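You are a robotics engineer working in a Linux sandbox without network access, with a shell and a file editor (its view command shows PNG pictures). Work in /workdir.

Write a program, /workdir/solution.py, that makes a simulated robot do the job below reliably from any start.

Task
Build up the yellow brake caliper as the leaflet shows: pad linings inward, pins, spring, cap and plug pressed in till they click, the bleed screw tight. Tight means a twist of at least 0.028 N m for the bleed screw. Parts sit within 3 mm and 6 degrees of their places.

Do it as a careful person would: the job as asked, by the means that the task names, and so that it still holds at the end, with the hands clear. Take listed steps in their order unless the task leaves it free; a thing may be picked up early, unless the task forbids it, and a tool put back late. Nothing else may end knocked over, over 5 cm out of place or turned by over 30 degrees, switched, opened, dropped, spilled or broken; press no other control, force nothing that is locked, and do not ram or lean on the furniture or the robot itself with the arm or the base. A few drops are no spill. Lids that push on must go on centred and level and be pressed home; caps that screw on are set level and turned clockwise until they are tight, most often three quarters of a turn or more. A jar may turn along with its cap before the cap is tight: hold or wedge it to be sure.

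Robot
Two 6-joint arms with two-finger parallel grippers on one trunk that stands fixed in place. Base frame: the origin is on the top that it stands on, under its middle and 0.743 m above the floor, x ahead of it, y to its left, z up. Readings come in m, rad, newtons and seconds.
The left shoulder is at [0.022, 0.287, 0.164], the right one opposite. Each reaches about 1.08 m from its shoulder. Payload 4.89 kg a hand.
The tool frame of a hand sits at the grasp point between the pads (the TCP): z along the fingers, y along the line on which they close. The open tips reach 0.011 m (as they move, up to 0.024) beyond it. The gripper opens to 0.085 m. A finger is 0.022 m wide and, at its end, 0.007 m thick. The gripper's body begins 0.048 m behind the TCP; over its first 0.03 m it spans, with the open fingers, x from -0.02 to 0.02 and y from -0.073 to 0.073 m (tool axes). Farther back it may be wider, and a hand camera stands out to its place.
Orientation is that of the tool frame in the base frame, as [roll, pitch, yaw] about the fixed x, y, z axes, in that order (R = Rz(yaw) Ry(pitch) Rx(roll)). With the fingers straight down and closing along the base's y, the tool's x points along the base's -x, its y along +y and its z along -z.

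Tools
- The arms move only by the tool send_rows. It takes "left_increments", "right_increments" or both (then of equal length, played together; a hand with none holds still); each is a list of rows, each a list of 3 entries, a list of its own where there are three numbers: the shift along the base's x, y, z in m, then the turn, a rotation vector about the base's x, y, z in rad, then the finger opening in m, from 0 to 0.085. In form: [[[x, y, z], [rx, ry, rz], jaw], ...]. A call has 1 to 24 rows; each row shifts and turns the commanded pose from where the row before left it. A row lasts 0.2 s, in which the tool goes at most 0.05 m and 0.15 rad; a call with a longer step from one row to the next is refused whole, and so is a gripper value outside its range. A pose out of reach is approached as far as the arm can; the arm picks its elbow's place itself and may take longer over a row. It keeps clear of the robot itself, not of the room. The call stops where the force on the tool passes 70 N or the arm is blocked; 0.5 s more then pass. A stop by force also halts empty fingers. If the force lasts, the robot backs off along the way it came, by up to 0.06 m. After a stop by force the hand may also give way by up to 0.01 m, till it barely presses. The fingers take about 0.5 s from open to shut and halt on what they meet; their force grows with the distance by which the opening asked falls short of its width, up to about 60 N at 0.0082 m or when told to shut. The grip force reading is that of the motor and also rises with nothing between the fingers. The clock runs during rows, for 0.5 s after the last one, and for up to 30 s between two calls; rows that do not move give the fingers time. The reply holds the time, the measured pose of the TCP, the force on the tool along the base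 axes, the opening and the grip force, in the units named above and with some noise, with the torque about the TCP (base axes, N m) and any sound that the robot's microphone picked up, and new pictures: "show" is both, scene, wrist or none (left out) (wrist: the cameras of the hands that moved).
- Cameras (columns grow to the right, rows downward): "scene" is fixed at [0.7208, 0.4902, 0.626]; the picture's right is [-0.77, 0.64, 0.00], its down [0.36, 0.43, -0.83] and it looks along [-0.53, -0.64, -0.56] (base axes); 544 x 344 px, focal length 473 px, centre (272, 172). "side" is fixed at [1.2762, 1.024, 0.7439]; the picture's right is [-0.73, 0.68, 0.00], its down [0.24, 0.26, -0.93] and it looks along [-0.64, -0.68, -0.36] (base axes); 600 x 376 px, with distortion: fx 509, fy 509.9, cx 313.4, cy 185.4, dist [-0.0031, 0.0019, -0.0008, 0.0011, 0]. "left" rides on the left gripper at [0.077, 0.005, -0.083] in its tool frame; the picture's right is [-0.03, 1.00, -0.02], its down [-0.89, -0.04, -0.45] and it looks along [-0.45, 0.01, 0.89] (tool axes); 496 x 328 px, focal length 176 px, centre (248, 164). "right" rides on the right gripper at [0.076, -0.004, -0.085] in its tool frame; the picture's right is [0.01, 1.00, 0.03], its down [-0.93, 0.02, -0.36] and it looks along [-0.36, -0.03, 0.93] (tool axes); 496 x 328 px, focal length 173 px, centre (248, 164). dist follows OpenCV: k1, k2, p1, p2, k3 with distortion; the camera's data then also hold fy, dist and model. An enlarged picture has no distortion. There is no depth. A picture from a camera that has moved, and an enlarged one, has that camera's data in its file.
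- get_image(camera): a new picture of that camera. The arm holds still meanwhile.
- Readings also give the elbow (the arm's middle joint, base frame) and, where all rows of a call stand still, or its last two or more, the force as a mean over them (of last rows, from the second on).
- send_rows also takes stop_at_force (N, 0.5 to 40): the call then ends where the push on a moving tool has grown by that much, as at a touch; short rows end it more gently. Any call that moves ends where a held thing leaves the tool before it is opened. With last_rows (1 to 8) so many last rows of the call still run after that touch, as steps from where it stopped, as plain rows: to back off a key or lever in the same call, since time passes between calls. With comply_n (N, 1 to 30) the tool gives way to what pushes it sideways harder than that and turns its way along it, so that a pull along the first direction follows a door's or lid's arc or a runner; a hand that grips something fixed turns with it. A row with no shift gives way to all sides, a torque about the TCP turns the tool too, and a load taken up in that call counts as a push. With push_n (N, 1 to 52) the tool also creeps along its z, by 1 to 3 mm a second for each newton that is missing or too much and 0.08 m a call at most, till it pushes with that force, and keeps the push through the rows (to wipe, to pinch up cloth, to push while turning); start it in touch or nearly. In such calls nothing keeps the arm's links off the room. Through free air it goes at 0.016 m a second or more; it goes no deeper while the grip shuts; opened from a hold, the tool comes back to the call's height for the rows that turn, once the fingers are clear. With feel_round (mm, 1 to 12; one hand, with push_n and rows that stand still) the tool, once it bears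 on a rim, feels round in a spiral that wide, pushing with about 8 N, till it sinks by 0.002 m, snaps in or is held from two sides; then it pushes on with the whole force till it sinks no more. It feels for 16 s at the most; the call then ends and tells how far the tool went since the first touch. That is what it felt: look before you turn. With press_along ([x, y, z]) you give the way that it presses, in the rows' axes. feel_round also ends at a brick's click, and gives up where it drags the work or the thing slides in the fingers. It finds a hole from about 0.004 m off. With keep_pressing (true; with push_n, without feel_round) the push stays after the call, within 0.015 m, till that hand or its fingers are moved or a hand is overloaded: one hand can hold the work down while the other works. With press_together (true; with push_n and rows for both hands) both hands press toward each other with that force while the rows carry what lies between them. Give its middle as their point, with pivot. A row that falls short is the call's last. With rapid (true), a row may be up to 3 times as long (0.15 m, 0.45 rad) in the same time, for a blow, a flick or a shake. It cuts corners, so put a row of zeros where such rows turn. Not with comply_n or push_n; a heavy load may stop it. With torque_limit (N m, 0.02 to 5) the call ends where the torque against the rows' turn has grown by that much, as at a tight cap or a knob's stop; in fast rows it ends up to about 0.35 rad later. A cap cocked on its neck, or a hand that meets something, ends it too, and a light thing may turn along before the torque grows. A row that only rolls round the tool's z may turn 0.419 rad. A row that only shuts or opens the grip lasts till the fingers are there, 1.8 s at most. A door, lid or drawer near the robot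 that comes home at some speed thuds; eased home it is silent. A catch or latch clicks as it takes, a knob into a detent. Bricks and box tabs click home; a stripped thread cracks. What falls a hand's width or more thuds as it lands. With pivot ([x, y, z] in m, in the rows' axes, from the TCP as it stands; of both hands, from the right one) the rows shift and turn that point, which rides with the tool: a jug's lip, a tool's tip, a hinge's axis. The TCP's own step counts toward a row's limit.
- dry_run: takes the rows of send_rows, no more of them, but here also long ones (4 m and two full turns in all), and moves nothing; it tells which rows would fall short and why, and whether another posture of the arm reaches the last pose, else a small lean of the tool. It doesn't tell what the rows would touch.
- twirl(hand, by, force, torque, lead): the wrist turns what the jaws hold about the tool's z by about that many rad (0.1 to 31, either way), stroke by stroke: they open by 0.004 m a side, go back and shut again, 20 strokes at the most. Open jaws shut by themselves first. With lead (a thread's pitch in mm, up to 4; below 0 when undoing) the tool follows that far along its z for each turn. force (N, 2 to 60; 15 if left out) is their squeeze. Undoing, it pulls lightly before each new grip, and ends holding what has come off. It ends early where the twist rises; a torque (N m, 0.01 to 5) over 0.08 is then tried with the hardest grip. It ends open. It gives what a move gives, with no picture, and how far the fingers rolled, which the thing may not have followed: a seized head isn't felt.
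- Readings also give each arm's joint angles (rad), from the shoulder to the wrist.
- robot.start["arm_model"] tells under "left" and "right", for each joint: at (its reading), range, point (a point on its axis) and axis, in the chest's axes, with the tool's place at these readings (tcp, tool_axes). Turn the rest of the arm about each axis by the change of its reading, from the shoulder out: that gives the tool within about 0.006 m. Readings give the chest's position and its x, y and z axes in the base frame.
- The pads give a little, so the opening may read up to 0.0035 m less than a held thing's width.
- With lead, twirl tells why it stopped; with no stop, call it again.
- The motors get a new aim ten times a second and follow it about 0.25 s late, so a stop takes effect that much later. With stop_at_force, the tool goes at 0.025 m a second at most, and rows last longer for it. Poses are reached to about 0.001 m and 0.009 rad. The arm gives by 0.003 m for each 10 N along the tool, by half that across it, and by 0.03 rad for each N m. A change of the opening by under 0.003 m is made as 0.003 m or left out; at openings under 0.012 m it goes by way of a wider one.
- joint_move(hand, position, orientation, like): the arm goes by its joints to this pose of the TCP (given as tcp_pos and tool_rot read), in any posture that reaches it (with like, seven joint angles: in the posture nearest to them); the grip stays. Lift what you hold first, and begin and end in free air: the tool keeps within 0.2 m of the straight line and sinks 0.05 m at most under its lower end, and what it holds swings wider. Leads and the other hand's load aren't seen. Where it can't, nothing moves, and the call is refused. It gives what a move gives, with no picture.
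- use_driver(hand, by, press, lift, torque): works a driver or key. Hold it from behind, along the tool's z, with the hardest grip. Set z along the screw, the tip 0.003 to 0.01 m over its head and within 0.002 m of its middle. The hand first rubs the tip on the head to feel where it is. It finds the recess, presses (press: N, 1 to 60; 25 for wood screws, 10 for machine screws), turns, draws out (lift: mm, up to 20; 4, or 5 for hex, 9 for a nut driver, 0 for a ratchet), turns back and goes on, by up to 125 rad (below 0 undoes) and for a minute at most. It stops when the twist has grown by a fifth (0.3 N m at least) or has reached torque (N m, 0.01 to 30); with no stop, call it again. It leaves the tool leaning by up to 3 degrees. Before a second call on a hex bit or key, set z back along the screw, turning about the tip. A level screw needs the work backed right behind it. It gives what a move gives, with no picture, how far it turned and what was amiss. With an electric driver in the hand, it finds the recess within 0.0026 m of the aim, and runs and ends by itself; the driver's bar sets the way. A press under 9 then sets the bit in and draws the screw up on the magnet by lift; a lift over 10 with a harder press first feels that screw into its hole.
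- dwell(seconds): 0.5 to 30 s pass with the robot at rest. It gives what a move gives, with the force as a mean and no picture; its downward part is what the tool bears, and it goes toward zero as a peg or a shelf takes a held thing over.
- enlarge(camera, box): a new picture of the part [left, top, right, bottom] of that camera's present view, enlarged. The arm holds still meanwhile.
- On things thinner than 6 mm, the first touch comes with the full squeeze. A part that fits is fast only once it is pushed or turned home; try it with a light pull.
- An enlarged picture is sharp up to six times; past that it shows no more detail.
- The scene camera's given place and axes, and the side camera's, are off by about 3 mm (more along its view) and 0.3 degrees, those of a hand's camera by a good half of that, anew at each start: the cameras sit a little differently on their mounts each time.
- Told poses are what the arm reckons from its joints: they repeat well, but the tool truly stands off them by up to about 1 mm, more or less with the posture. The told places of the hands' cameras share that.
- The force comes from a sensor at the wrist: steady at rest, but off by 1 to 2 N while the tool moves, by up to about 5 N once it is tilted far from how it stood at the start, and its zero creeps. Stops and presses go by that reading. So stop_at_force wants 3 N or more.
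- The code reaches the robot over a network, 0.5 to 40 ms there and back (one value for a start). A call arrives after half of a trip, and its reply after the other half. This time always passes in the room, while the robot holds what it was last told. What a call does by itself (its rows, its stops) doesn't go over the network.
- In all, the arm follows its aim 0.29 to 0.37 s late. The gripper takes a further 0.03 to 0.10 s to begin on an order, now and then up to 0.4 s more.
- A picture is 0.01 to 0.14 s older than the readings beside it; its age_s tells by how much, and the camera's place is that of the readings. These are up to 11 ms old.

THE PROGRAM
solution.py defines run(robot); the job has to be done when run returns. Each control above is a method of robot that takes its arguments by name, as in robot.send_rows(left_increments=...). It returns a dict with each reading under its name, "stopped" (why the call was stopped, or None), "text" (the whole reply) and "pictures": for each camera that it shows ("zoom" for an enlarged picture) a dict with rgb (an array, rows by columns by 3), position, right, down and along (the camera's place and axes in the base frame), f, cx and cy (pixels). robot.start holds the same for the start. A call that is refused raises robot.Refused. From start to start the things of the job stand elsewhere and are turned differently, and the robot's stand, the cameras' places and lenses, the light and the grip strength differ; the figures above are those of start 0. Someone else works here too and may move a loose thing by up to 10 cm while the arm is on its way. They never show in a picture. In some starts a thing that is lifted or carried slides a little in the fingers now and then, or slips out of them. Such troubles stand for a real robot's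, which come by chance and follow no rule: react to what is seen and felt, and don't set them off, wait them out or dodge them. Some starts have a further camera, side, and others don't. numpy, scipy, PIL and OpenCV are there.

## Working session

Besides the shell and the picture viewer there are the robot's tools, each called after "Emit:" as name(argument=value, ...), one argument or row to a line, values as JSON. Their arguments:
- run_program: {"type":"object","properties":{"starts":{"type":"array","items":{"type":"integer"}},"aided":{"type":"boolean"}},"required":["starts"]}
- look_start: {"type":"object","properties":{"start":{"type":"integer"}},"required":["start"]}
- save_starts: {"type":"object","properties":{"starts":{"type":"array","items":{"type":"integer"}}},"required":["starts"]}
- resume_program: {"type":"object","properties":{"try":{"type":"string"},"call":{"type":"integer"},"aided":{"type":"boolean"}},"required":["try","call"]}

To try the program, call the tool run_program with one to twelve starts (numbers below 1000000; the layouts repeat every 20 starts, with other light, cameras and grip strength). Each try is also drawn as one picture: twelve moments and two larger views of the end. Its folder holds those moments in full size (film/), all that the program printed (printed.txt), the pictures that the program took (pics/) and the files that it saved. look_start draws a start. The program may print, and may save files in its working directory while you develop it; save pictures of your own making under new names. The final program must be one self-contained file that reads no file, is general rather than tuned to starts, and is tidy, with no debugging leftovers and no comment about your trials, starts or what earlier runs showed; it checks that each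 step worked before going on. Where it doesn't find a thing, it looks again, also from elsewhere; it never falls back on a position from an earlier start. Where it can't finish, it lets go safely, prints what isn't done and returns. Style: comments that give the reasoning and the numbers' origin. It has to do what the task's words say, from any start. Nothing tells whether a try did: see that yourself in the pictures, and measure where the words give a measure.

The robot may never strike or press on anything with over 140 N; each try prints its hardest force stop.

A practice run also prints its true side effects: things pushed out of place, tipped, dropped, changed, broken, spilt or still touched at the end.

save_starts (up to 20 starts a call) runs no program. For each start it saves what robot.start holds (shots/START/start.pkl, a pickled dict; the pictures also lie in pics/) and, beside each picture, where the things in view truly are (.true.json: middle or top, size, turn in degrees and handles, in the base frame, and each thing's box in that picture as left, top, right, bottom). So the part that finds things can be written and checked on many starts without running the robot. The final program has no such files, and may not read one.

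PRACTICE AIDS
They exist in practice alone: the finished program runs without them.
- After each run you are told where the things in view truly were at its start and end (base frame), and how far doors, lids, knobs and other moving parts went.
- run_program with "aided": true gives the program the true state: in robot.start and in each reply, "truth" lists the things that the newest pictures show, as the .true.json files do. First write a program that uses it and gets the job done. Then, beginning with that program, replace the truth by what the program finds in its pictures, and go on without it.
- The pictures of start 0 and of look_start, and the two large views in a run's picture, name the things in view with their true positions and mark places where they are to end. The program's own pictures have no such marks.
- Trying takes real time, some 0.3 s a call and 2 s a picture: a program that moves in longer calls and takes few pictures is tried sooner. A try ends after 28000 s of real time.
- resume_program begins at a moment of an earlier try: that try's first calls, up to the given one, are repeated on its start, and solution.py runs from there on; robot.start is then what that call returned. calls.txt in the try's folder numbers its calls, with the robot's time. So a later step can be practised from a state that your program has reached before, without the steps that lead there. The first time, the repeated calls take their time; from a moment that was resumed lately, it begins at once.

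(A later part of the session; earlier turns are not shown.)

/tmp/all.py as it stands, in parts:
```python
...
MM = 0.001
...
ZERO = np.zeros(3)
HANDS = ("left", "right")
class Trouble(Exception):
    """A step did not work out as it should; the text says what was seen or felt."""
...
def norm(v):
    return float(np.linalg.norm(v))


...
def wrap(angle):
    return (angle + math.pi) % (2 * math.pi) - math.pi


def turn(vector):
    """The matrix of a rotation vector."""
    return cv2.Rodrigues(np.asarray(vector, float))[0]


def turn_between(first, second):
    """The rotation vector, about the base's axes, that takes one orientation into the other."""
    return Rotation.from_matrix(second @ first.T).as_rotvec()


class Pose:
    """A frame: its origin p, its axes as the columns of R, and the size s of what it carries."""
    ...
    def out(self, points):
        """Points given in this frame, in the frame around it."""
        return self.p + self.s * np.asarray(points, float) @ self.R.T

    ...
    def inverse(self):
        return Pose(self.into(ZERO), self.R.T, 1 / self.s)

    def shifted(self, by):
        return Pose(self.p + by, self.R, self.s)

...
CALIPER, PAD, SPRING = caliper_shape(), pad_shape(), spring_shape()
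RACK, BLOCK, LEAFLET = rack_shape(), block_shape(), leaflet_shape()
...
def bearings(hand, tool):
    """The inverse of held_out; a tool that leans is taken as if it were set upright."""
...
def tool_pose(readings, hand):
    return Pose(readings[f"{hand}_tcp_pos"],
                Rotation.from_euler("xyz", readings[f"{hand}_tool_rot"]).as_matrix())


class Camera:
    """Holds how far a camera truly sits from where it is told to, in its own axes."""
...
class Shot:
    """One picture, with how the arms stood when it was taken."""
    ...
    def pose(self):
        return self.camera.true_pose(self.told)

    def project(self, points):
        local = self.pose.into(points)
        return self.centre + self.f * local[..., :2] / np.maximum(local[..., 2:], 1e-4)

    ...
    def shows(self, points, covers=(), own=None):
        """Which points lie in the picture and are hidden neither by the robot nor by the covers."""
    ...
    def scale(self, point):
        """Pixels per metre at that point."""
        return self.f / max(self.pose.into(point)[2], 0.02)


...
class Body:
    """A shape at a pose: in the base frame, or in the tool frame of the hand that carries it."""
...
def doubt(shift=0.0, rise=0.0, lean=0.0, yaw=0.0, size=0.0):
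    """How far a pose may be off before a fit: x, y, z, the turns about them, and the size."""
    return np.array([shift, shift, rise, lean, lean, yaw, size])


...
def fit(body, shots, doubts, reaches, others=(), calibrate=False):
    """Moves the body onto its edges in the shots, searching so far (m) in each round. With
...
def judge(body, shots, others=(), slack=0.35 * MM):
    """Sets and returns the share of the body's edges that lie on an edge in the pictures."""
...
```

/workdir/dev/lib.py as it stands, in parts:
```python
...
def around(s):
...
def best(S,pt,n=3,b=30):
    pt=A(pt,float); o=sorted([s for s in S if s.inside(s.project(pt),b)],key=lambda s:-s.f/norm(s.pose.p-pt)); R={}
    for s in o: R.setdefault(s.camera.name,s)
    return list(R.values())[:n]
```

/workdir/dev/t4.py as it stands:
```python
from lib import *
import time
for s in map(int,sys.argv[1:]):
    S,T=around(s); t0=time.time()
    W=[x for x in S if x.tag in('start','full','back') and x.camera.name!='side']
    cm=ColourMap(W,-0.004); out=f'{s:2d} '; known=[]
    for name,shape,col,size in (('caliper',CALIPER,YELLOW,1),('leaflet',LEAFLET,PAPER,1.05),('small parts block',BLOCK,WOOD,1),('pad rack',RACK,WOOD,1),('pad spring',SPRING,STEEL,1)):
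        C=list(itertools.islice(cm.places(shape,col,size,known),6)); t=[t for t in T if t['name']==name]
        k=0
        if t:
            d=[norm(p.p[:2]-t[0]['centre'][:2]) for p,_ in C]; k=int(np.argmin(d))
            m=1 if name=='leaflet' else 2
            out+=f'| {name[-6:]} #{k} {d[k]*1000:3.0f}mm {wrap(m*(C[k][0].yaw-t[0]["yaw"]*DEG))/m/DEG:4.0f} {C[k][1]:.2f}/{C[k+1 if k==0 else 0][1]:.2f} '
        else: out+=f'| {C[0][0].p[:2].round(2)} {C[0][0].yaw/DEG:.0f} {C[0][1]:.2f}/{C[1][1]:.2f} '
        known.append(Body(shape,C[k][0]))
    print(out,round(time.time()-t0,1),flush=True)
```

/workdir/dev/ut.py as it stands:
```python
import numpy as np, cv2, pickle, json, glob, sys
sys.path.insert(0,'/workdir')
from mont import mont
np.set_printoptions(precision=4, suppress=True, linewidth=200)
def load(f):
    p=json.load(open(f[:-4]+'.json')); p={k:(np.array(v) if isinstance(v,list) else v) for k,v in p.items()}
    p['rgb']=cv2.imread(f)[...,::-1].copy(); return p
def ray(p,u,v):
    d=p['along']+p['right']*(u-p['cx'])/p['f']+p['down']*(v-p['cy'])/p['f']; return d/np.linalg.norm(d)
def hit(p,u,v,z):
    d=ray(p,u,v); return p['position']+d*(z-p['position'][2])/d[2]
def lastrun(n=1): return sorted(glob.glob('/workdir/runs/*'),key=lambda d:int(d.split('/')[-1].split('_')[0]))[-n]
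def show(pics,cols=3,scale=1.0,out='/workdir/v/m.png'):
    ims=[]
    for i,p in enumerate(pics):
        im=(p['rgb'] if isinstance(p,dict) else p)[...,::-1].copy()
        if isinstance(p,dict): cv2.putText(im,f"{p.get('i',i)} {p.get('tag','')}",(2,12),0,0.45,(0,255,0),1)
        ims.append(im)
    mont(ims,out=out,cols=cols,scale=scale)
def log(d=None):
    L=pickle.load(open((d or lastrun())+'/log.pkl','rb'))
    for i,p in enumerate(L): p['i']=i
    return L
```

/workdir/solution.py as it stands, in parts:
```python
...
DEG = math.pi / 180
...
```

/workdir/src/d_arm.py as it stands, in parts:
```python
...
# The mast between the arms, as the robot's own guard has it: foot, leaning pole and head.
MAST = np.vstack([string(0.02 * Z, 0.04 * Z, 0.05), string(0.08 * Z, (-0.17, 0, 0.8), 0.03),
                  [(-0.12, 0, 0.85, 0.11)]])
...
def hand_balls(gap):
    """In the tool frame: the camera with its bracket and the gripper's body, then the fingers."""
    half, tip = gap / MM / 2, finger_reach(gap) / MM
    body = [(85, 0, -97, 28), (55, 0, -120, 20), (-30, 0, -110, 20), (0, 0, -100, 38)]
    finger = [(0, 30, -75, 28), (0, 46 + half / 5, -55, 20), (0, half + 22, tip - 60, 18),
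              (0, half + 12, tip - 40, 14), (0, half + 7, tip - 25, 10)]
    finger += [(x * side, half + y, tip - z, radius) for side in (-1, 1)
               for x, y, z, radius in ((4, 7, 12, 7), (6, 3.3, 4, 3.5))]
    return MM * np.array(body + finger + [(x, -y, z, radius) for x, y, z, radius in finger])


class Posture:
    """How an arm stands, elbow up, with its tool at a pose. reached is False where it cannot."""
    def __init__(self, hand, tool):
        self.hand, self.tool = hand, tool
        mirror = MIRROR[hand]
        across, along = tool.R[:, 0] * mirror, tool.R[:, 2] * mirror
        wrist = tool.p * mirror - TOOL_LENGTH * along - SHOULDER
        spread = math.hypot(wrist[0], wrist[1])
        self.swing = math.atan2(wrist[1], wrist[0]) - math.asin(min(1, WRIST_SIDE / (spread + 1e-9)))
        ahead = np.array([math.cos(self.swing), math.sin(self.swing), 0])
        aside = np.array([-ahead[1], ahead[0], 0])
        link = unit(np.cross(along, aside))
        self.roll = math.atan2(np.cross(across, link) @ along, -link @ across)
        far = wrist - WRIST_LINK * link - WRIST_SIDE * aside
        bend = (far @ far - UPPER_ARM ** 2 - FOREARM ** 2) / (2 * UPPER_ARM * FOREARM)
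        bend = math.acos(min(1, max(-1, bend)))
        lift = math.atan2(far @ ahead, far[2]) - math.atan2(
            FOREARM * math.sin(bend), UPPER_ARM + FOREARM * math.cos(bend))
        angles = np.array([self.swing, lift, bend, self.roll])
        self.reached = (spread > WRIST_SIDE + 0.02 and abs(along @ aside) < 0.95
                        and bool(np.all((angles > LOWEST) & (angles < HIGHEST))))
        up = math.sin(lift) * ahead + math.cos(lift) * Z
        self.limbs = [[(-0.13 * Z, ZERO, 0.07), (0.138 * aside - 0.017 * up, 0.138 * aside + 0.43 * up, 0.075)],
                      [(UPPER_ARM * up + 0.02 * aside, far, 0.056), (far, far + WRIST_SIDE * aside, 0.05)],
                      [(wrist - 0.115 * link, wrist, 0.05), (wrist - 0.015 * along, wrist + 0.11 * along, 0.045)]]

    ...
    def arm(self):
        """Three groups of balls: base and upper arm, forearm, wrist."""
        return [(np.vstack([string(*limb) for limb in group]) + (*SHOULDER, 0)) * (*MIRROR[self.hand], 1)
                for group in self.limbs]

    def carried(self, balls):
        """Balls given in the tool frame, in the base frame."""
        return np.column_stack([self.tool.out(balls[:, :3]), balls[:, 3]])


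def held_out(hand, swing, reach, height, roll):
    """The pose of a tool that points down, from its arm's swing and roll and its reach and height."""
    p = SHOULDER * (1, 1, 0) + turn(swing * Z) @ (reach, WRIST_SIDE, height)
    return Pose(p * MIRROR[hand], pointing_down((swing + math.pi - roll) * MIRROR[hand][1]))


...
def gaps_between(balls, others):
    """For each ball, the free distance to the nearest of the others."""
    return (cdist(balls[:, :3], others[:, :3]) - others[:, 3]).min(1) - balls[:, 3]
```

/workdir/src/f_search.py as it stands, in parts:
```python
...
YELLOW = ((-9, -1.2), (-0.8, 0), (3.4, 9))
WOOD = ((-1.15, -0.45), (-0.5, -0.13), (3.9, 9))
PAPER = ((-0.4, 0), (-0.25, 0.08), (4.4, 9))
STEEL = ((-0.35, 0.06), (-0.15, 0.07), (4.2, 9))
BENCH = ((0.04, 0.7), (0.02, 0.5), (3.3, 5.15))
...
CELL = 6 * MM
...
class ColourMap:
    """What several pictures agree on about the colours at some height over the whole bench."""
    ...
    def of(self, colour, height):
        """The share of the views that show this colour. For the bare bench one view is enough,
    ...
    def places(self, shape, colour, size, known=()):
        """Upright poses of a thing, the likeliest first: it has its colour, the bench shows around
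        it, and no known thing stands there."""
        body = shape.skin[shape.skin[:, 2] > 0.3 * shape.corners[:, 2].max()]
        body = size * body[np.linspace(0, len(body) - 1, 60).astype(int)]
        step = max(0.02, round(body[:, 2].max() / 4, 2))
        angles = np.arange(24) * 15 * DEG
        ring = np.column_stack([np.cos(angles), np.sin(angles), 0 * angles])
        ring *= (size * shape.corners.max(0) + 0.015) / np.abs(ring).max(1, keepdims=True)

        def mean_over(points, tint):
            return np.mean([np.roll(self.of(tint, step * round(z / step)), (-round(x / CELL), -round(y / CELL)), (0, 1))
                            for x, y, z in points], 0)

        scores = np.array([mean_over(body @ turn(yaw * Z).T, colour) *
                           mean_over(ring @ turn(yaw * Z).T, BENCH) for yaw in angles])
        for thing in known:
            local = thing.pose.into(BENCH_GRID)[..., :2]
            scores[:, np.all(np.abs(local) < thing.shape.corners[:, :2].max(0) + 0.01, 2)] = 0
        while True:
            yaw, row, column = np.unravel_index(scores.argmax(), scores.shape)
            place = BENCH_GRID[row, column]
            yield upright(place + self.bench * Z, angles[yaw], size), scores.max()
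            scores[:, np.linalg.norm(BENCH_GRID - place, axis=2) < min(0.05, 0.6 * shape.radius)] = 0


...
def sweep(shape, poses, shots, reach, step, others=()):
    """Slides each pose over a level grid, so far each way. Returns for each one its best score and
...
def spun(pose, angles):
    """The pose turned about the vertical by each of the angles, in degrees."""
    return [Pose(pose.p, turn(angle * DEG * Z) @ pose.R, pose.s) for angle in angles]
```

View /workdir/v/m.png

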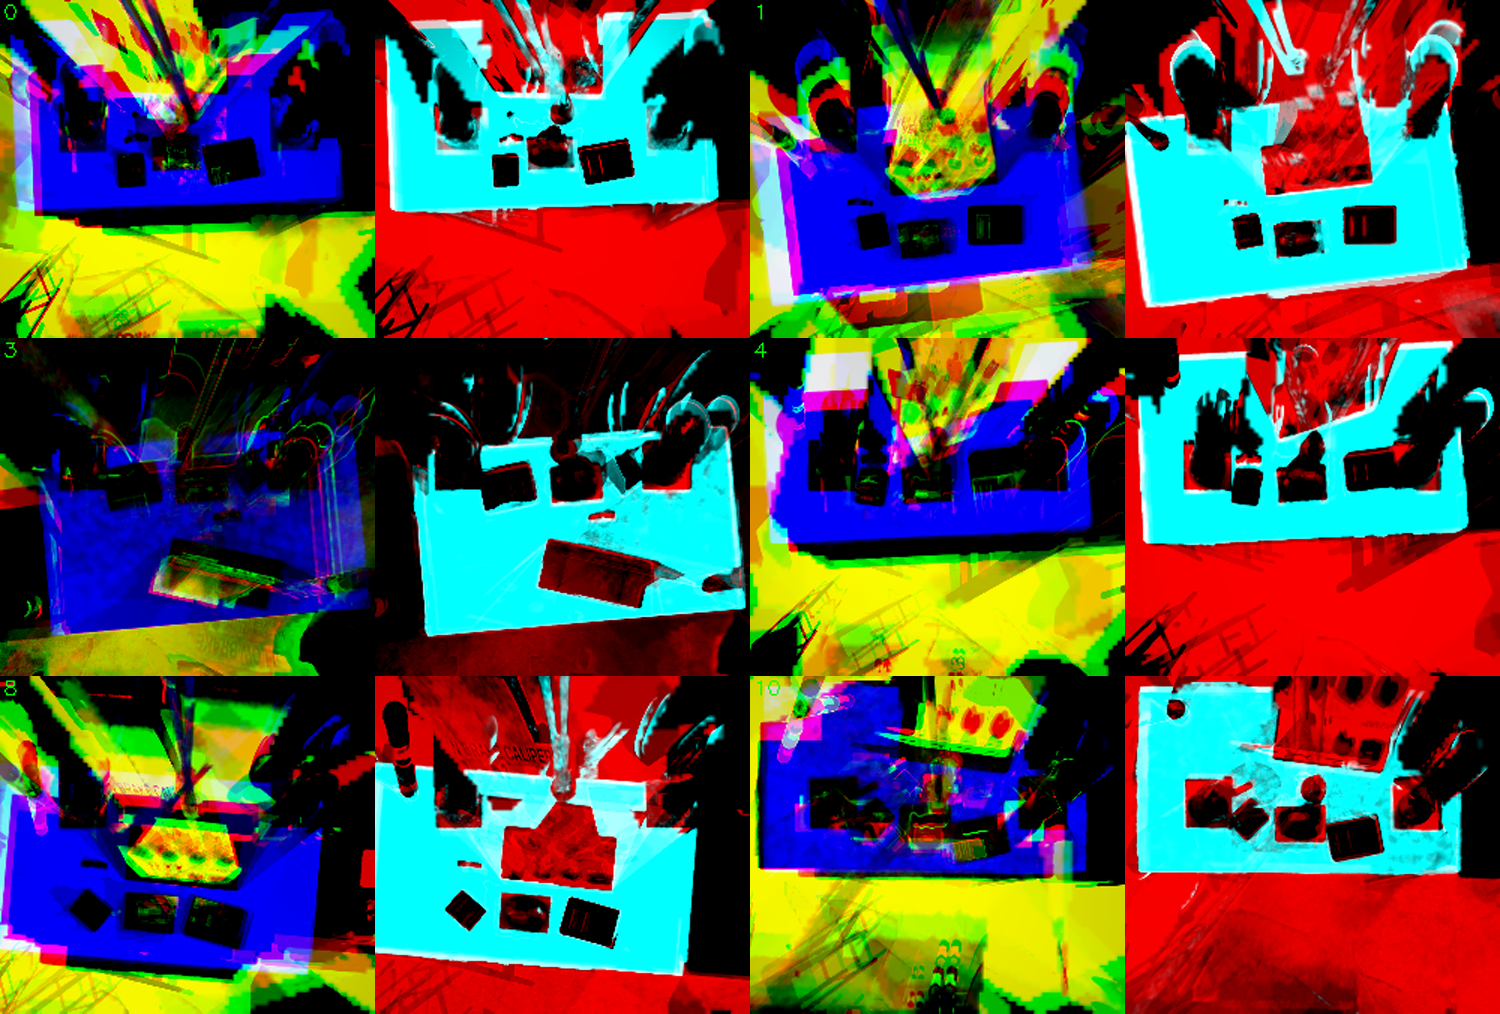

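```bash
cd /workdir && python - <<'E'
p='src/f_search.py'; s=open(p).read()
a=s.index('        angles = np.arange(24) * 15 * DEG'); b=s.index('        for thing in known:')
s=s[:a]+'''        angles = np.arange(24) * 15 * DEG
        ring = np.column_stack([np.cos(angles), np.sin(angles), 0 * angles])
        ring /= np.abs(ring).max(1, keepdims=True)
        half = size * shape.corners.max(0)

        def mean_over(points, tint, yaw):
            return np.mean([np.roll(self.of(tint, step * round(z / step)), (-round(x / CELL), -round(y / CELL)), (0, 1))
                            for x, y, z in points @ turn(yaw * Z).T], 0)

        scores = np.array([(0.1 + mean_over(body, colour, yaw)) * (
            mean_over(ring * (1.1 * half + 0.01), BENCH, yaw) - mean_over(ring * 0.75 * half, BENCH, yaw))
            for yaw in angles])
'''+s[b:]
open(p,'w').write(s)
E
cat > par.sh <<'E'
#!/bin/bash
# par.sh script : runs on starts 0-19 in two processes
cd /workdir/dev; export OMP_NUM_THREADS=1 OPENBLAS_NUM_THREADS=1
python $1 0 1 2 3 4 5 6 7 8 9 > /tmp/a.txt 2>&1 & python $1 10 11 12 13 14 15 16 17 18 19 > /tmp/b.txt 2>&1; wait; cat /tmp/a.txt /tmp/b.txt
E
chmod +x par.sh; ./par.sh t4.py
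```

```text
 0 | [ 0.14 -0.05] 120 0.37/0.20 | [-0.19 -0.08] 90 0.48/0.44 | [0.19 0.18] -75 0.79/0.43 | d rack #0   5mm   -4 0.57/0.34 | spring #0   6mm   -9 0.62/0.50  1.8
 1 | [ 0.5  -0.07] -75 0.71/0.38 | eaflet #0  12mm    9 0.64/0.46 |  block #0  14mm   -1 0.82/0.44 | d rack #0   7mm    5 0.64/0.17 | spring #5 389mm    3 0.49/0.62  1.4
 2 | [ 0.46 -0.16] 90 0.74/0.26 | eaflet #0   5mm    2 0.76/0.59 |  block #0   3mm   -5 0.88/0.39 | d rack #0   7mm   -7 0.71/0.32 | spring #4   2mm   -8 0.56/0.69  1.6
 3 | [0.13 0.05] 90 0.70/0.34 | eaflet #0  18mm   -2 0.47/0.35 | [ 0.14 -0.22] 105 0.77/0.40 | d rack #0  11mm   -8 0.37/0.17 | spring #0   7mm   -4 0.78/0.58  1.7
 4 | [ 0.14 -0.04] 90 0.73/0.34 | [-0.19  0.02] 105 0.44/0.33 | [0.08 0.22] 105 0.59/0.45 | d rack #0   5mm   -7 0.39/0.34 | spring #0  10mm   -1 0.73/0.59  1.8
 5 | [ 0.49 -0.13] 90 0.75/0.36 | eaflet #1  28mm   -2 0.56/0.66 |  block #0   1mm   -1 0.85/0.60 | d rack #0  11mm   -5 0.64/0.34 | spring #0  10mm    5 0.76/0.61  1.6
 6 | [ 0.13 -0.05] 90 0.79/0.40 | eaflet #0   6mm    0 0.89/0.69 |  block #0   5mm   -7 0.75/0.35 | [0.08 0.14] -90 0.64/0.18 | spring #0   9mm    3 0.83/0.48  1.6
 7 | [ 0.34 -0.03] 120 0.83/0.31 | eaflet #0  17mm   -5 0.74/0.52 |  block #0   2mm   -6 0.83/0.36 | d rack #0   3mm    4 0.80/0.23 | spring #0   1mm    6 0.85/0.58  1.6
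 8 | [ 0.5  -0.16] -90 0.87/0.30 | eaflet #0  11mm    6 0.74/0.60 |  block #0   5mm    1 0.96/0.43 | d rack #0   3mm   11 0.60/0.23 | spring #1  11mm    6 0.64/0.67  1.3
 9 | [ 0.44 -0.16] 90 0.86/0.28 | [ 0.2  -0.04] 90 0.80/0.62 |  block #0   6mm    2 0.92/0.41 | d rack #0   4mm    4 0.77/0.33 | spring #0   5mm   -2 0.93/0.60  1.3
10 | [ 0.15 -0.06] -90 0.46/0.23 | [-0.2   0.07] 90 0.50/0.39 |  block #0   4mm    4 0.74/0.44 | [ 0.13 -0.26] -120 0.49/0.29 | spring #0  12mm    7 0.60/0.59  1.8
11 | [ 0.49 -0.16] 75 0.82/0.26 | eaflet #0  11mm   -7 0.72/0.58 |  block #0  11mm   -5 0.89/0.41 | d rack #0   9mm    5 0.75/0.23 | spring #0   3mm    2 0.97/0.62  1.4
12 | [ 0.47 -0.08] -90 0.85/0.29 | eaflet #0  17mm    2 0.81/0.67 |  block #0   5mm    3 0.84/0.60 | d rack #0   1mm    8 0.76/0.35 | spring #0 326mm   -6 0.65/0.63  1.6
13 | [0.14 0.05] 90 0.79/0.36 | eaflet #0  16mm   -1 0.76/0.53 | [ 0.08 -0.22] -120 0.73/0.47 | d rack #0   1mm   -2 0.59/0.35 | spring #2   1mm   -2 0.56/0.68  1.7
14 | [ 0.46 -0.03] 90 0.83/0.26 | eaflet #0  22mm    1 0.82/0.76 |  block #0   8mm   -0 0.84/0.38 | d rack #0   5mm    9 0.65/0.29 | spring #0   7mm    4 0.70/0.59  1.7
15 | [ 0.4 -0.1] 90 0.70/0.31 | eaflet #0  13mm    1 0.79/0.63 |  block #0   8mm    0 0.82/0.58 | d rack #0   4mm   -3 0.77/0.33 | spring #1   8mm    1 0.73/0.74  1.6
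16 | [ 0.49 -0.14] 75 0.83/0.33 | eaflet #0  12mm    0 0.70/0.51 |  block #0   5mm   -2 0.92/0.58 | d rack #0   3mm   -1 0.71/0.33 | spring #0   6mm    3 0.75/0.54  1.6
17 | [ 0.46 -0.1 ] 90 0.57/0.22 | eaflet #0  16mm    4 0.73/0.52 |  block #0   4mm   -1 0.83/0.59 | d rack #0   2mm    7 0.63/0.35 | spring #0  14mm    9 0.82/0.58  1.6
18 | [ 0.5  -0.14] 75 0.77/0.34 | eaflet #0  24mm   -5 0.77/0.60 |  block #0   6mm    0 0.85/0.42 | d rack #0   2mm    6 0.62/0.26 | spring #0   5mm   -4 0.71/0.60  1.3
19 | [0.13 0.04] 75 0.50/0.34 | eaflet #0   5mm    5 0.94/0.68 | [ 0.07 -0.2 ] 60 0.78/0.36 | [0.15 0.28] -105 0.53/0.29 | spring #1 341mm  -11 0.53/0.74  1.3
```

```bash
cd /workdir && python - <<'E'
p='src/f_search.py'; s=open(p).read()
s=s.replace("- mean_over(ring * 0.75 * half, BENCH, yaw))","- mean_over(ring * 0.75 * half, BENCH, yaw) / 2)")
s+='''def match_among(shape, poses, shots, reach, doubts, others=(), tries=3):
    """The body that fits the shots best, out of those found by sliding the poses so far."""
    step = max(reach / 10, shape.radius / 40)
    bodies = [Body(shape, pose) for _, pose in sweep(shape, poses, shots, reach, step, others)[:tries]]
    for body in bodies:
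        fit(body, shots, doubts, step * np.array([2, 1.5, 1, 0.7, 0.4]), others)
    return max(bodies, key=lambda body: body.match)


'''
open(p,'w').write(s)
E
cat > dev/t6.py <<'E'
from lib import *
import time
for s in map(int,sys.argv[1:]):
    S,T=around(s); t0=time.time()
    S=[x for x in S if x.camera.name!='side']
    W=[x for x in S if x.tag in('start','full','back')]
    cm=ColourMap(W,-0.004); out=f'{s:2d} '; known=[]
    def near(pt): return best([x for x in S if x.tag in('tile','full')],pt,4,60)
    g,_=next(cm.places(CALIPER,YELLOW,1))
    sh=near(g.p+0.05*Z)
    cal=match_among(CALIPER,spun(g,range(0,360,10)),sh,0.03,doubt(0.01,0.006,0,0.1,0.03))
    fit(cal,sh,doubt(0.01,0.006,0,0.1,0.03),[.004,.003,.002,.001],calibrate=True)
    flip=Body(CALIPER,spun(cal.pose,[180])[0]); judge(flip,sh)
    out+=f'{(cal.pose.p*1000).round(0)} {cal.pose.yaw/DEG:.0f} s{cal.pose.s:.3f} m{cal.match:.2f}/{flip.match:.2f}'
    known=[cal]; cm=ColourMap(W,cal.pose.p[2])
    for name,shape,col,size in (('leaflet',LEAFLET,PAPER,1.05),('small parts block',BLOCK,WOOD,1),('pad rack',RACK,WOOD,1),('pad spring',SPRING,STEEL,1)):
        t=[t for t in T if t['name']==name]; R=[]
        for g,_ in itertools.islice(cm.places(shape,col,size*cal.pose.s,known),3):
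            b=match_among(shape,spun(g,[a+b for a in(0,180) for b in(-14,-7,0,7,14)]),W if name=='leaflet' else near(g.p),0.05 if name=='leaflet' else 0.02,doubt(0.01,0.001,0,0.1,0.05*(name=='leaflet')),known,2)
            R.append(b)
        b=max(R,key=lambda b:b.match); known.append(b)
        out+=f' | {name[-4:]} '+' '.join(f'{r.match:.2f}' for r in R)
        if t:
            m=1 if name=='leaflet' else 2
            out+=f' {norm(b.pose.p[:2]-t[0]["centre"][:2])*1000:.0f}mm {wrap(m*(b.pose.yaw-t[0]["yaw"]*DEG))/m/DEG:.0f}'
            if name=='leaflet': out+=f' s{b.pose.s:.2f}/{t[0]["size"][0]/.395:.2f}'
    print(out,round(time.time()-t0,1),flush=True)
    pickle.dump([(k.pose.p,k.pose.R,k.pose.s) for k in known],open(f'/workdir/data/found{s}.pkl','wb'))
E
./par.sh t6.py
```

```text
 0 [164. -48.  -6.] 92 s0.975 m0.73/0.68 | flet 0.44 0.56 0.32 | lock 0.79 0.14 0.33 | rack 0.60 0.00 0.00 1mm -0 | ring 0.75 0.00 0.45 1mm -0 5.6
 1 [502. -52.  -7.] 97 s1.027 m0.67/0.64 | flet 0.75 0.75 0.43 2mm 0 s1.09/1.09 | lock 0.67 0.20 0.27 1mm 0 | rack 0.66 0.36 0.37 1mm 0 | ring 0.18 0.21 0.22 579mm 71 5.0
 2 [ 467. -152.   -7.] 91 s1.000 m0.74/0.68 | flet 0.84 0.21 0.84 1mm -1 s1.00/1.00 | lock 0.73 0.16 0.27 1mm -0 | rack 0.71 0.11 0.27 1mm 0 | ring 0.76 0.19 0.27 1mm 1 5.7
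 3 [133.  50.  -5.] -84 s1.030 m0.48/0.43 | flet 0.66 0.66 0.57 2mm 0 s1.07/1.07 | lock 0.62 0.17 0.23 | rack 0.48 0.16 0.19 1mm -0 | ring 0.62 0.18 0.12 1mm -2 5.1
 4 [136. -41.  -5.] 93 s1.001 m0.65/0.61 | flet 0.65 0.25 0.25 | lock 0.31 0.17 0.44 | rack 0.32 0.25 0.58 1mm -1 | ring 0.83 0.14 0.00 2mm -0 5.4
 5 [ 478. -127.   -3.] -94 s1.019 m0.54/0.58 | flet 0.35 0.45 0.35 21mm -1 s1.05/1.00 | lock 0.48 0.23 0.21 3mm 0 | rack 0.59 0.13 0.13 2mm 0 | ring 0.59 0.21 0.13 3mm 0 5.1
 6 [133. -52.  -9.] -91 s1.048 m0.68/0.62 | flet 0.85 0.85 0.85 1mm -1 s1.10/1.09 | lock 0.65 0.13 0.28 2mm 0 | rack 0.52 0.46 0.22 | ring 0.81 0.21 0.20 1mm 0 5.1
 7 [343. -27.  -6.] 130 s1.016 m0.64/0.62 | flet 0.82 0.83 0.82 2mm -0 s1.04/1.04 | lock 0.78 0.17 0.21 1mm 0 | rack 0.69 0.22 0.43 1mm -0 | ring 0.79 0.22 0.37 2mm -0 4.3
 8 [ 494. -154.   -3.] 85 s1.039 m0.66/0.61 | flet 0.77 0.50 0.15 2mm 0 s1.14/1.13 | lock 0.72 0.17 0.26 2mm 0 | rack 0.63 0.19 0.13 1mm -0 | ring 0.09 0.76 0.04 2mm -1 5.3
 9 [ 448. -159.   -0.] -92 s1.018 m0.60/0.63 | flet 0.81 0.22 0.81 | lock 0.71 0.09 0.25 1mm -0 | rack 0.68 0.21 0.08 2mm -1 | ring 0.70 0.19 0.27 1mm -1 5.9
10 [138. -49.  -8.] 89 s0.982 m0.52/0.48 | flet 0.74 0.70 0.31 | lock 0.69 0.12 0.00 1mm -0 | rack 0.56 0.00 0.00 | ring 0.61 0.09 0.18 2mm -1 5.4
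11 [ 486. -158.   -3.] 83 s0.995 m0.70/0.64 | flet 0.93 0.45 0.32 1mm -0 s1.07/1.07 | lock 0.73 0.09 0.26 1mm -0 | rack 0.74 0.24 0.47 1mm -0 | ring 0.75 0.23 0.00 1mm 1 5.5
12 [474. -90.  -4.] 96 s1.003 m0.73/0.66 | flet 0.83 0.83 0.83 2mm -1 s1.03/1.04 | lock 0.56 0.42 0.41 2mm 0 | rack 0.77 0.44 0.50 3mm -0 | ring 0.80 0.09 0.26 2mm 0 4.5
13 [141.  55.  -6.] -95 s0.996 m0.67/0.61 | flet 0.88 0.88 0.88 1mm -0 s1.00/1.00 | lock 0.72 0.11 0.21 | rack 0.60 0.27 0.27 1mm 0 | ring 0.71 0.00 0.13 1mm 0 4.9
14 [468. -25.   0.] 93 s0.999 m0.69/0.64 | flet 0.71 0.72 0.60 0mm -0 s1.00/1.00 | lock 0.73 0.14 0.34 1mm 0 | rack 0.53 0.66 0.57 965mm 25 | ring 0.81 0.45 0.20 1mm 1 4.9
15 [ 409. -124.  -19.] 89 s1.046 m0.65/0.62 | flet 0.51 0.51 0.20 13mm 180 s1.06/1.02 | lock 0.73 0.00 0.00 3mm -0 | rack 0.59 0.54 0.00 7mm -1 | ring 0.36 0.33 0.32 12mm -0 5.2
16 [ 489. -153.   -9.] 83 s1.040 m0.70/0.63 | flet 0.81 0.81 0.81 3mm 0 s1.09/1.09 | lock 0.70 0.23 0.23 1mm -1 | rack 0.68 0.28 0.20 2mm -0 | ring 0.82 0.00 0.00 3mm -1 4.7
17 [469. -97.  -9.] 95 s0.988 m0.66/0.61 | flet 0.75 0.17 0.75 5mm 0 s0.99/1.00 | lock 0.67 0.54 0.50 2mm 0 | rack 0.52 0.33 0.37 6mm -0 | ring 0.65 0.20 0.17 4mm -0 4.2
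18 [ 498. -147.   -6.] 86 s0.981 m0.65/0.62 | flet 0.86 0.19 0.21 2mm 0 s1.02/1.03 | lock 0.70 0.10 0.36 2mm 0 | rack 0.66 0.17 0.00 2mm 0 | ring 0.76 0.29 0.11 1mm 0 4.6
19 [140.  31.  -4.] -96 s0.995 m0.62/0.57 | flet 0.84 0.84 0.84 2mm 0 s1.08/1.07 | lock 0.76 0.13 0.12 | rack 0.65 0.32 0.14 | ring 0.19 0.11 0.68 1mm 1 5.0
```

```bash
cd /workdir && cat dev/e7.py | cut -c1-230 | head -32; grep -h "^z " runs/*/printed.txt | cut -c1-200; grep -h -A1 "^tw " runs/*/printed.txt | cut -c1-330 | head -30; cd dev; python -c "
from lib import *
for s in range(0,40,1):
    st=pickle.load(open(f'/workdir/shots/{s}/start.pkl','rb'))
    if s<22: print(s,[bearings(h,tool_pose(st,h)).round(2) for h in HANDS], list(st['pictures']))
"
```

```text
def run(robot):
    b=B2(robot); b.setup(); h='right'
    b.move('left',[0.5,0.35,0.35]); b.move(h,[0.46,-0.25,0.33])
    cal=calib(b,h,[(120,0),(200,-0.06),(290,0)])
    pads=[Body(PAD,cal.pose@upright(MM*A([0,side*23.3,103.3]),0 if side>0 else math.pi)) for side in(1,-1)]
    sp=Body(SPRING,upright([0.376,-0.259,-0.0045],113*DEG))
    R=pointing_down(sp.pose.yaw+math.pi/2)
    at=lambda:sp.pose.p+(0.0243+0.012)*Z
    b.move(h,at()+0.16*Z,R,0.035); b.move(h,at()+0.07*Z,R,0.035)
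    sh=b.shot(h,sp.pose.p,3); fit(sp,[sh],doubt(0.003,0.0005,0.0,0.05),RS); pp('spring',sp); b.note(sh,[sp])
    b.place(h,at(),R); b.grip(h,0.0); b.s2(h,'gripped')
    held=Body(SPRING,b.tool(h).inverse()@sp.pose,h); pp('exp',held)
    b.rel(h,0.03*Z,3); b.s2(h,'lift'); b.rel(h,0.11*Z,3)
    seat=lambda:cal.pose@upright(MM*A([0,0,91.5]),0)
    T=seat()@held.pose.inverse()
    b.move(h,T.p+0.05*Z,T.R); b.zoom('scene',b.pos(h)-0.04*Z,6); b.zoom('side',b.pos(h)-0.04*Z,6)
    b.move(h,T.p+0.025*Z,T.R)
    sh=b.shot(h,b.pos(h)-0.04*Z,2.5)
    fit(held,[sh],A([0.003,0.0005,0.003,0.02,0.05,0.02,0]),RS); pp('held',held)
    fit(cal,[sh],doubt(0.001,0.001,0,0.005),RS[1:],[held]+pads); pp('cal',cal); b.note(sh,[held,cal])
    T=seat()@held.pose.inverse()
    b.place(h,seat().p+0.01*Z,T.R,held.pose.p)
    for i in range(12):
        r=b.rel(h,-0.002*Z,1); b.s2(h,'in %.1f'%(cal.pose.into(b.tool(h).out(held.pose.p))[2]*1000))
        if r['stopped'] or r[h+'_contact_force'][2]>40: break
    b.grip(h,0.03); b.s2(h,'open'); b.rel(h,0.06*Z,4)
    sp.pose=seat(); sh=b.shot(h,seat().p,3); fit(sp,[sh],doubt(0.003,0.001,0.0,0.05),RS,[cal]+pads); pp('sp',Body(PIN,cal.pose.inverse()@sp.pose)); print(sp.match); b.note(sh,[sp,cal])
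    b.tr('pad spring'); b.zoom('scene',seat().p,6)
    b.move(h,[0.4,-0.45,0.3],pointing_down(200*DEG))
    b.save()
z 0.2 78 row 2 (row 2: joint 6 at its end (1 is at the shoulder); short by 0.007 m and 0.0 rad; another posture of the arm reaches the last pose)
z 0.3 78 row 2 (row 2: joint 6 at its end (1 is at the shoulder); short by 0.007 m and 0.0 rad; another posture of the arm reaches the last pose)
z 0.4 78 row 2 (row 2: joint 6 at its end (1 is at the shoulder); short by 0.007 m and 0.0 rad; another posture of the arm reaches the last pose)
z 0.5 78 row 2 (row 2: joint 6 at its end (1 is at the shoulder); short by 0.007 m and 0.0 rad; another posture of the arm reaches the last pose)
z 0.2 26 row 2 (row 2: the arm would meet the robot's body; short by 0.004 m and 0.0 rad; no clear posture reaches the last pose from here; it does with the to
z 0.3 2 row 2 (row 2: the arm would meet the robot's body; short by 0.004 m and 0.0 rad; no clear posture reaches the last pose from here; it does with the to
z 0.4 -20 row 2 (row 2: the arm would meet the robot's body; short by 0.003 m and 0.0 rad; no clear posture reaches the last pose from here; it does with the to
z 0.5 -45 row 2 (row 2: the arm would meet the robot's body; short by 0.004 m and 0.0 rad; no clear posture reaches the last pose from here; it does with the to
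tw -3.8 [ 423.2 -100.2  129.7] F [0.3, 0.53, -0.8] T [-0.1, 0.07, 0.01] gap 0.016 0.5  {'fingers rolled': 3.997, 'strokes': 3}
['fingers rolled: 3.997', 'strokes: 3']
tw -4.6 [423.5 -99.7 128.9] F [0.34, -0.15, -0.3] T [0.04, 0.05, 0.01] gap 0.016 0.4  {'fingers rolled': 3.997, 'strokes': 3}
['fingers rolled: 3.997', 'strokes: 3']
tw -5.7 [ 423.8 -100.   127.8] F [-0.08, 0.29, -0.26] T [-0.04, 0.0, 0.02] gap 0.016 0.1  {'fingers rolled': 3.997, 'strokes': 2}
['fingers rolled: 3.997', 'strokes: 2']
tw -6.9 [ 423.4 -100.6  126.6] F [0.42, -0.03, -0.1] T [-0.04, 0.08, 0.0] gap 0.016 0.0  {'fingers rolled': 3.997, 'strokes': 3}
['fingers rolled: 3.997', 'strokes: 3']
tw -7.4 [ 423.1 -100.   126.1] F [0.12, 0.03, -0.72] T [0.04, 0.04, 0.02] gap 0.016 0.1  {'fingers rolled': 3.997, 'strokes': 3}
['fingers rolled: 3.997', 'strokes: 3']
tw -8.1 [ 422.8 -100.2  125.3] F [0.01, 0.09, -0.64] T [-0.01, 0.07, 0.03] gap 0.016 0.2  {'fingers rolled': 3.997, 'strokes': 3}
['fingers rolled: 3.997', 'strokes: 3']
tw -9.2 [ 422.8 -100.2  124.3] F [0.35, -0.21, -1.11] T [0.07, 0.05, 0.01] gap 0.016 0.2  {'fingers rolled': 3.997, 'strokes': 2}
['fingers rolled: 3.997', 'strokes: 2']
tw -9.8 [422.1 -99.9 123.6] F [0.05, 0.07, -0.4] T [0.0, 0.05, 0.03] gap 0.016 0.1  {'fingers rolled': 3.997, 'strokes': 3}
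['fingers rolled: 3.997', 'strokes: 3']
--
tw -6.5 [ 422.5 -100.3  127.1] F [0.38, 0.5, -0.26] T [0.0, -0.02, 0.02] gap 0.016 0.0  {'fingers rolled': 18.5, 'strokes': 7}
0.045 ['fingers rolled: 18.5', 'strokes: 7']
tw -8.4 [423.6 -99.8 125.2] F [0.21, -0.13, -0.06] T [-0.03, 0.01, -0.01] gap 0.016 0.1  {'fingers rolled': 12.008, 'strokes': 5}
0.045 ['fingers rolled: 12.008', 'strokes: 5']
tw -8.5 [ 422.8 -100.2  125.1] F [0.08, 0.16, -0.37] T [0.0, 0.02, 0.0] gap 0.016 0.0  {'fingers rolled': 3.002, 'strokes': 3}
0.045 ['fingers rolled: 3.002', 'strokes: 3']
tw -9.1 [423.4 -99.8 124.5] F [-0.37, -0.11, -0.35] T [-0.01, -0.05, 0.02] gap 0.016 0.2  {'fingers rolled': 3.002, 'strokes': 3}
0.06 ['fingers rolled: 3.002', 'strokes: 3']
tw -9.6 [423.4 -99.7 124. ] F [-0.2, -0.01, -0.39] T [-0.02, -0.01, 0.02] gap 0.016 0.1  {'fingers rolled': 3.002, 'strokes': 3}
0.08 ['fingers rolled: 3.002', 'strokes: 3']
tw -10.3 [ 423.9 -100.1  123.3] F [-0.03, -0.02, -0.26] T [0.0, -0.01, 0.0] gap 0.016 0.0  {'fingers rolled': 3.002, 'strokes': 2}
0.12 ['fingers rolled: 3.002', 'strokes: 2']
tw -10.6 [ 423.7 -100.   123. ] F [0.16, -0.21, -0.67] T [0.03, 0.05, 0.02] gap 0.016 0.1 STOP {'fingers rolled': 0.175, 'strokes': 2}
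0 [array([0.28, 0.54, 0.34, 0.27]), array([-0.12,  0.38,  0.35, -0.12])] ['scene', 'right', 'left', 'side']
1 [array([0.15, 0.48, 0.31, 0.15]), array([0.14, 0.48, 0.38, 0.14])] ['scene', 'right', 'left', 'side']
2 [array([0.36, 0.58, 0.33, 0.36]), array([0.13, 0.25, 0.31, 0.13])] ['scene', 'right', 'left', 'side']
3 [array([0.31, 0.34, 0.33, 0.31]), array([0.01, 0.59, 0.27, 0.01])] ['scene', 'right', 'left', 'side']
4 [array([0.31, 0.55, 0.3 , 0.31]), array([-0.01,  0.42,  0.3 , -0.02])] ['scene', 'right', 'left', 'side']
5 [array([0.41, 0.5 , 0.31, 0.41]), array([0.01, 0.59, 0.27, 0.01])] ['scene', 'right', 'left', 'side']
6 [array([0.34, 0.57, 0.32, 0.33]), array([-0.28,  0.38,  0.33, -0.28])] ['scene', 'right', 'left', 'side']
7 [array([0.24, 0.52, 0.35, 0.24]), array([0.18, 0.39, 0.34, 0.18])] ['scene', 'right', 'left', 'side']
8 [array([0.65, 0.51, 0.38, 0.65]), array([-0.43,  0.44,  0.34, -0.43])] ['scene', 'right', 'left', 'side']
9 [array([0.39, 0.59, 0.35, 0.39]), array([-0.19,  0.35,  0.37, -0.19])] ['scene', 'right', 'left', 'side']
10 [array([0.72, 0.55, 0.33, 0.72]), array([-1.31,  0.35,  0.32, -1.31])] ['scene', 'right', 'left', 'side']
11 [array([0.51, 0.55, 0.39, 0.52]), array([-0.32,  0.39,  0.35, -0.32])] ['scene', 'right', 'left', 'side']
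12 [array([0.47, 0.53, 0.39, 0.47]), array([-0.19,  0.5 ,  0.38, -0.19])] ['scene', 'right', 'left', 'side']
13 [array([0.04, 0.44, 0.28, 0.04]), array([0.46, 0.52, 0.38, 0.45])] ['scene', 'right', 'left', 'side']
14 [array([0.11, 0.47, 0.28, 0.11]), array([0.01, 0.59, 0.28, 0.01])] ['scene', 'right', 'left', 'side']
15 [array([0.37, 0.48, 0.38, 0.37]), array([-0.34,  0.48,  0.32, -0.33])] ['scene', 'right', 'left', 'side']
16 [array([0.49, 0.64, 0.36, 0.49]), array([-0.26,  0.33,  0.28, -0.26])] ['scene', 'right', 'left', 'side']
17 [array([0.36, 0.58, 0.37, 0.36]), array([-0.13,  0.47,  0.35, -0.13])] ['scene', 'right', 'left', 'side']
18 [array([0.23, 0.57, 0.32, 0.23]), array([-0.19,  0.56,  0.34, -0.19])] ['scene', 'right', 'left', 'side']
19 [array([0.01, 0.43, 0.34, 0.01]), array([0.17, 0.49, 0.3 , 0.17])] ['scene', 'right', 'left', 'side']
20 [array([0.42, 0.5 , 0.36, 0.41]), array([-0.05,  0.55,  0.33, -0.05])] ['scene', 'right', 'left', 'side']
21 [array([0.29, 0.55, 0.34, 0.29]), array([-0.11,  0.49,  0.33, -0.11])] ['scene', 'right', 'left', 'side']
```

```bash
cd /workdir && sed -i 's/string(0.08 \* Z, (-0.17, 0, 0.8), 0.03)/string(0.08 * Z, (-0.17, 0, 0.8), 0.039)/; s/(-30, 0, -110, 20)/(-20, 0, -115, 20)/' src/d_arm.py && cat > src/g_rig.py <<'E'
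# ---------------------------------------------------------------------------------------------
# The robot's controls
# ---------------------------------------------------------------------------------------------

WIDE_OPEN, MOST_ROWS = 0.085, 24
ROW_SHIFT, ROW_TURN = 0.04, 0.14  # a little under what one row may take


class Rig:
    """The robot, with its latest readings and the number of clicks that it has heard."""

    def __init__(self, robot):
        self.robot, self.readings, self.clicks = robot, robot.start, 0
        self.pictures = robot.start["pictures"]
        self.cameras = {name: Camera(name, picture) for name, picture in self.pictures.items()}
        self.first_shots = [Shot(self.cameras[name], picture, robot.start)
                            for name, picture in self.pictures.items()]
        self.mounts = {shot.camera.name: self.tool(shot.camera.name).inverse() @ shot.told
                       for shot in self.first_shots if shot.camera.name in HANDS}
        self.jaws = {hand: min(self.gap(hand), WIDE_OPEN) for hand in HANDS}

    def call(self, control, **arguments):
        """Runs a control; returns why it was stopped, or None."""
        self.readings = getattr(self.robot, control)(**arguments)
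        self.clicks += self.heard("snap") or self.heard("click")
        return self.readings["stopped"]

    def heard(self, sound):
        return sound in str(self.readings.get("heard"))

    def tool(self, hand):
        return tool_pose(self.readings, hand)

    def gap(self, hand):
        return self.readings[f"{hand}_finger_gap"]

    def force(self, hand):
        return np.array(self.readings.get(f"{hand}_mean force", self.readings[f"{hand}_contact_force"]))

    def shot(self, name):
        return Shot(self.cameras[name], self.robot.get_image(camera=name)["pictures"][name], self.readings)

    def close_ups(self, names, points, margin, covers=()):
        """Enlarged pictures of the points and so much around them, from those of the cameras that
        have a good part of them in view."""
        shots = []
        for name in names:
            camera = self.cameras[name]
            view = Shot(camera, self.pictures[name], self.readings)
            if name in HANDS:
                view.told = self.tool(name) @ self.mounts[name]
            if view.shows(points, covers).mean() < 0.2:
                continue
            pixels = view.project(points).clip(0, camera.size)
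            span = np.ptp(pixels, axis=0) + 2 * margin * view.scale(points.mean(0))
            half = camera.size / 2 * np.clip((span / camera.size).max(), 1 / 6, 0.98)
            middle = np.clip((pixels.min(0) + pixels.max(0)) / 2, half, camera.size - half)
            reply = self.robot.enlarge(camera=name, box=[*(middle - half).tolist(), *(middle + half).tolist()])
            shots.append(Shot(camera, reply["pictures"]["zoom"], self.readings))
        return shots

    def rows(self, hand, poses, pace=ROW_SHIFT, spin_pace=ROW_TURN):
        rows, last = [], self.tool(hand)
        for pose in poses:
            shift, spin = pose.p - last.p, turn_between(last.R, pose.R)
            count = max(1, math.ceil(norm(shift) / pace), math.ceil(norm(spin) / spin_pace))
            rows += [[(shift / count).tolist(), (spin / count).tolist(), float(self.jaws[hand])]] * count
            last = pose
        return rows

    def reaches(self, hand, poses):
        """Whether the arm can pass through the poses without meeting a joint's stop or the robot."""
        some = poses[::-math.ceil(len(poses) / MOST_ROWS)][::-1]
        reply = self.robot.dry_run(**{f"{hand}_increments": self.rows(hand, some, math.inf, math.inf)})
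        return not any("fall short" in key for key in reply)

    def move(self, hand, *poses, pace=ROW_SHIFT, **limits):
        """Goes through the poses in straight lines; returns why it was stopped, or None."""
        rows = self.rows(hand, poses, pace)
        for at in range(0, len(rows), MOST_ROWS):
            stopped = self.call("send_rows", **{f"{hand}_increments": rows[at:at + MOST_ROWS]}, **limits)
            if stopped:
                return stopped
        return None

    def shift(self, hand, by, **options):
        return self.move(hand, self.tool(hand).shifted(by), **options)

    def stay(self, hand, rows, **options):
        return self.move(hand, *[self.tool(hand)] * rows, **options)

    def grip(self, hand, jaw):
        self.jaws[hand] = jaw
        self.stay(hand, 1)

    def settle(self, hand, pose, point=ZERO, within=0.5 * MM):
        """Brings the tool, and above all that point of its frame, exactly to a pose nearby. The
        joints stick and slip by about 1 mm, so each round makes up only a part of the miss."""
        for share in (1, 0.7, 0.6, 0.6, 0.5, 0.5, 0.5):
            now = self.tool(hand)
            miss, spin = pose.out(point) - now.out(point), turn_between(now.R, pose.R)
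            if norm(miss) < within and norm(spin) < 0.008:
                break
            axes = turn(share * spin) @ now.R
            stopped = self.move(hand, Pose(now.out(point) + share * miss - axes @ point, axes), pace=0.015)
            if stopped:
                raise Trouble(stopped)


E
cat > src/h_room.py <<'E'
# ---------------------------------------------------------------------------------------------
# Getting about: room for the arms, and ways through it
# ---------------------------------------------------------------------------------------------

ROOM_WANTED = 0.02  # round the arms, and round the fingers while they travel


class Room:
    """The free space between things, the bench top, the mast and the other arm's balls."""

    def __init__(self, things, bench, balls):
        skins = [thing.pose.out(thing.shape.skin) for thing in things]
        self.tree = cKDTree(np.vstack([9 * Z] + skins))
        self.bench, self.balls = bench, np.vstack([MAST, balls])

    def gaps(self, balls):
        to_things = self.tree.query(balls[:, :3], distance_upper_bound=0.12)[0]
        return np.minimum(np.minimum(to_things, balls[:, 2] - self.bench) - balls[:, 3],
                          gaps_between(balls, self.balls))

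    def around(self, posture, jaw, at_fingers=ROOM_WANTED, load=None):
        """1 if the arm has all the room wanted, 0 if it touches. load: balls in the tool frame."""
        if not posture.reached:
            return -9.0
        balls = hand_balls(round(jaw, 3))
        balls = balls if load is None else np.vstack([balls, load])
        wanted = np.interp(balls[:, 2], [-0.09, -0.02], [ROOM_WANTED, at_fingers])
        shoulder, upper_arm, *rest = posture.arm
        hand = posture.carried(balls)
        hand_gaps = np.minimum(self.gaps(hand), gaps_between(hand, np.vstack([shoulder, upper_arm])))
        return min(1.0, (hand_gaps / wanted).min(), self.gaps(np.vstack([upper_arm, *rest])).min() / ROOM_WANTED)

    def along(self, hand, path, jaw, load=None):
        return min(self.around(Posture(hand, pose), jaw, load=load) for pose in path)

    def way(self, hand, start, goal, jaw, load=None):
        """The lowest way from one tool pose to another that has no less room than its two ends:
        up, across and down, if need be by a bow out to the front. Returns its room and poses."""
        enough = self.along(hand, [start, goal], jaw, load) - 0.05
        best = (-math.inf, [])
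        for bow, rise in itertools.product((0, 0.08, 0.2), (0, 0.04, 0.1, 0.2, 0.3)):
            top = max(start.p[2], goal.p[2]) + rise
            above = [pose.shifted((top - pose.p[2]) * Z) for pose in (start, goal)]
            corners = [start, above[0], above[0].shifted(bow * X), above[1].shifted(bow * X), above[1], goal]
            path = [pose for a, b in zip(corners, corners[1:]) for pose in swung(hand, a, b)] or [goal]
            room = self.along(hand, path, jaw, load)
            if room > best[0] + 0.05:
                best = room, path
            if room >= enough:
                break
        return best


def swung(hand, start, goal):
    """Tool poses, about a row apart, between two. Swing and roll change evenly, so the wrist turns
    the way round that its joint allows."""
    first, last = bearings(hand, start), bearings(hand, goal)
    leans = [turn_between(np.eye(3), held_out(hand, *at).R.T @ pose.R) for at, pose in ((first, start), (last, goal))]
    swing, _, _, roll = last - first
    count = math.ceil(max(1.2 * norm(goal.p - start.p) / ROW_SHIFT,
                          (abs(swing - roll) + norm(leans[1] - leans[0])) / ROW_TURN) - 1e-3)
    return [held_out(hand, *(first + t * (last - first))) @ Pose(ZERO, turn((1 - t) * leans[0] + t * leans[1]))
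            for t in np.linspace(0, 1, count + 1)[1:]]


def parked(hand, swing):
    """An arm folded up high, over all that stands on the bench and over the other arm's wrist."""
    return held_out(hand, swing, 0.27, 0.6, -1.5)


E
python - <<'E'
p='/workdir/src/d_arm.py'; s=open(p).read()
s=s.replace("""[[(-0.13 * Z, ZERO, 0.07), (0.138 * aside - 0.017 * up, 0.138 * aside + 0.43 * up, 0.075)],
""","""[[(-0.13 * Z, ZERO, 0.07)],
                      [(0.138 * aside - 0.017 * up, 0.138 * aside + 0.43 * up, 0.075)],
""").replace("Three groups of balls: base and upper arm, forearm, wrist.","Four groups of balls: shoulder, upper arm, forearm, wrist.")
open(p,'w').write(s)
E
cd dev; python - <<'E'
from lib import *
for d in sorted(glob.glob('/workdir/runs/*start2/log.pkl')):
    L=pickle.load(open(d,'rb')); print(d,len(L),[p['cam'][0] for p in L][:30])
E
```

```text
/workdir/runs/005_start2/log.pkl 50 ['r', 'r', 'r', 'r', 'r', 'r', 'r', 'r', 'r', 'r', 'r', 'r', 'r', 'r', 'r', 'r', 'r', 'r', 'r', 'r', 'r', 'r', 'r', 'r', 'r', 'r', 'r', 'r', 'r', 'r']
/workdir/runs/007_start2/log.pkl 8 ['r', 'r', 'r', 'r', 'r', 'r', 'r', 'r']
/workdir/runs/009_start2/log.pkl 12 ['r', 'r', 'r', 'r', 'r', 'r', 'r', 's', 'r', 'r', 'r', 's']
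/workdir/runs/010_start2/log.pkl 18 ['l', 'l', 'l', 'l', 'l', 'l', 's', 's', 's', 'l', 'l', 'l', 'l', 's', 's', 's', 'l', 'l']
/workdir/runs/011_start2/log.pkl 10 ['r', 'r', 'r', 'r', 'r', 's', 's', 'r', 'r', 's']
/workdir/runs/012_start2/log.pkl 12 ['l', 'l', 'l', 'l', 'l', 's', 's', 'l', 's', 's', 'l', 's']
/workdir/runs/013_start2/log.pkl 19 ['l', 'l', 'l', 'l', 'l', 'l', 'l', 'l', 's', 's', 'l', 's', 'l', 'l', 's', 's', 'l', 's', 'l']
/workdir/runs/014_start2/log.pkl 15 ['l', 'l', 'l', 'l', 'l', 'l', 'l', 'l', 'l', 'l', 'l', 'l', 'l', 'l', 'l']
/workdir/runs/015_start2/log.pkl 22 ['s', 's', 's', 's', 's', 'r', 'r', 'r', 'r', 'r', 'l', 'l', 'l', 'l', 'l', 's', 's', 's', 's', 's', 'l', 'r']
```

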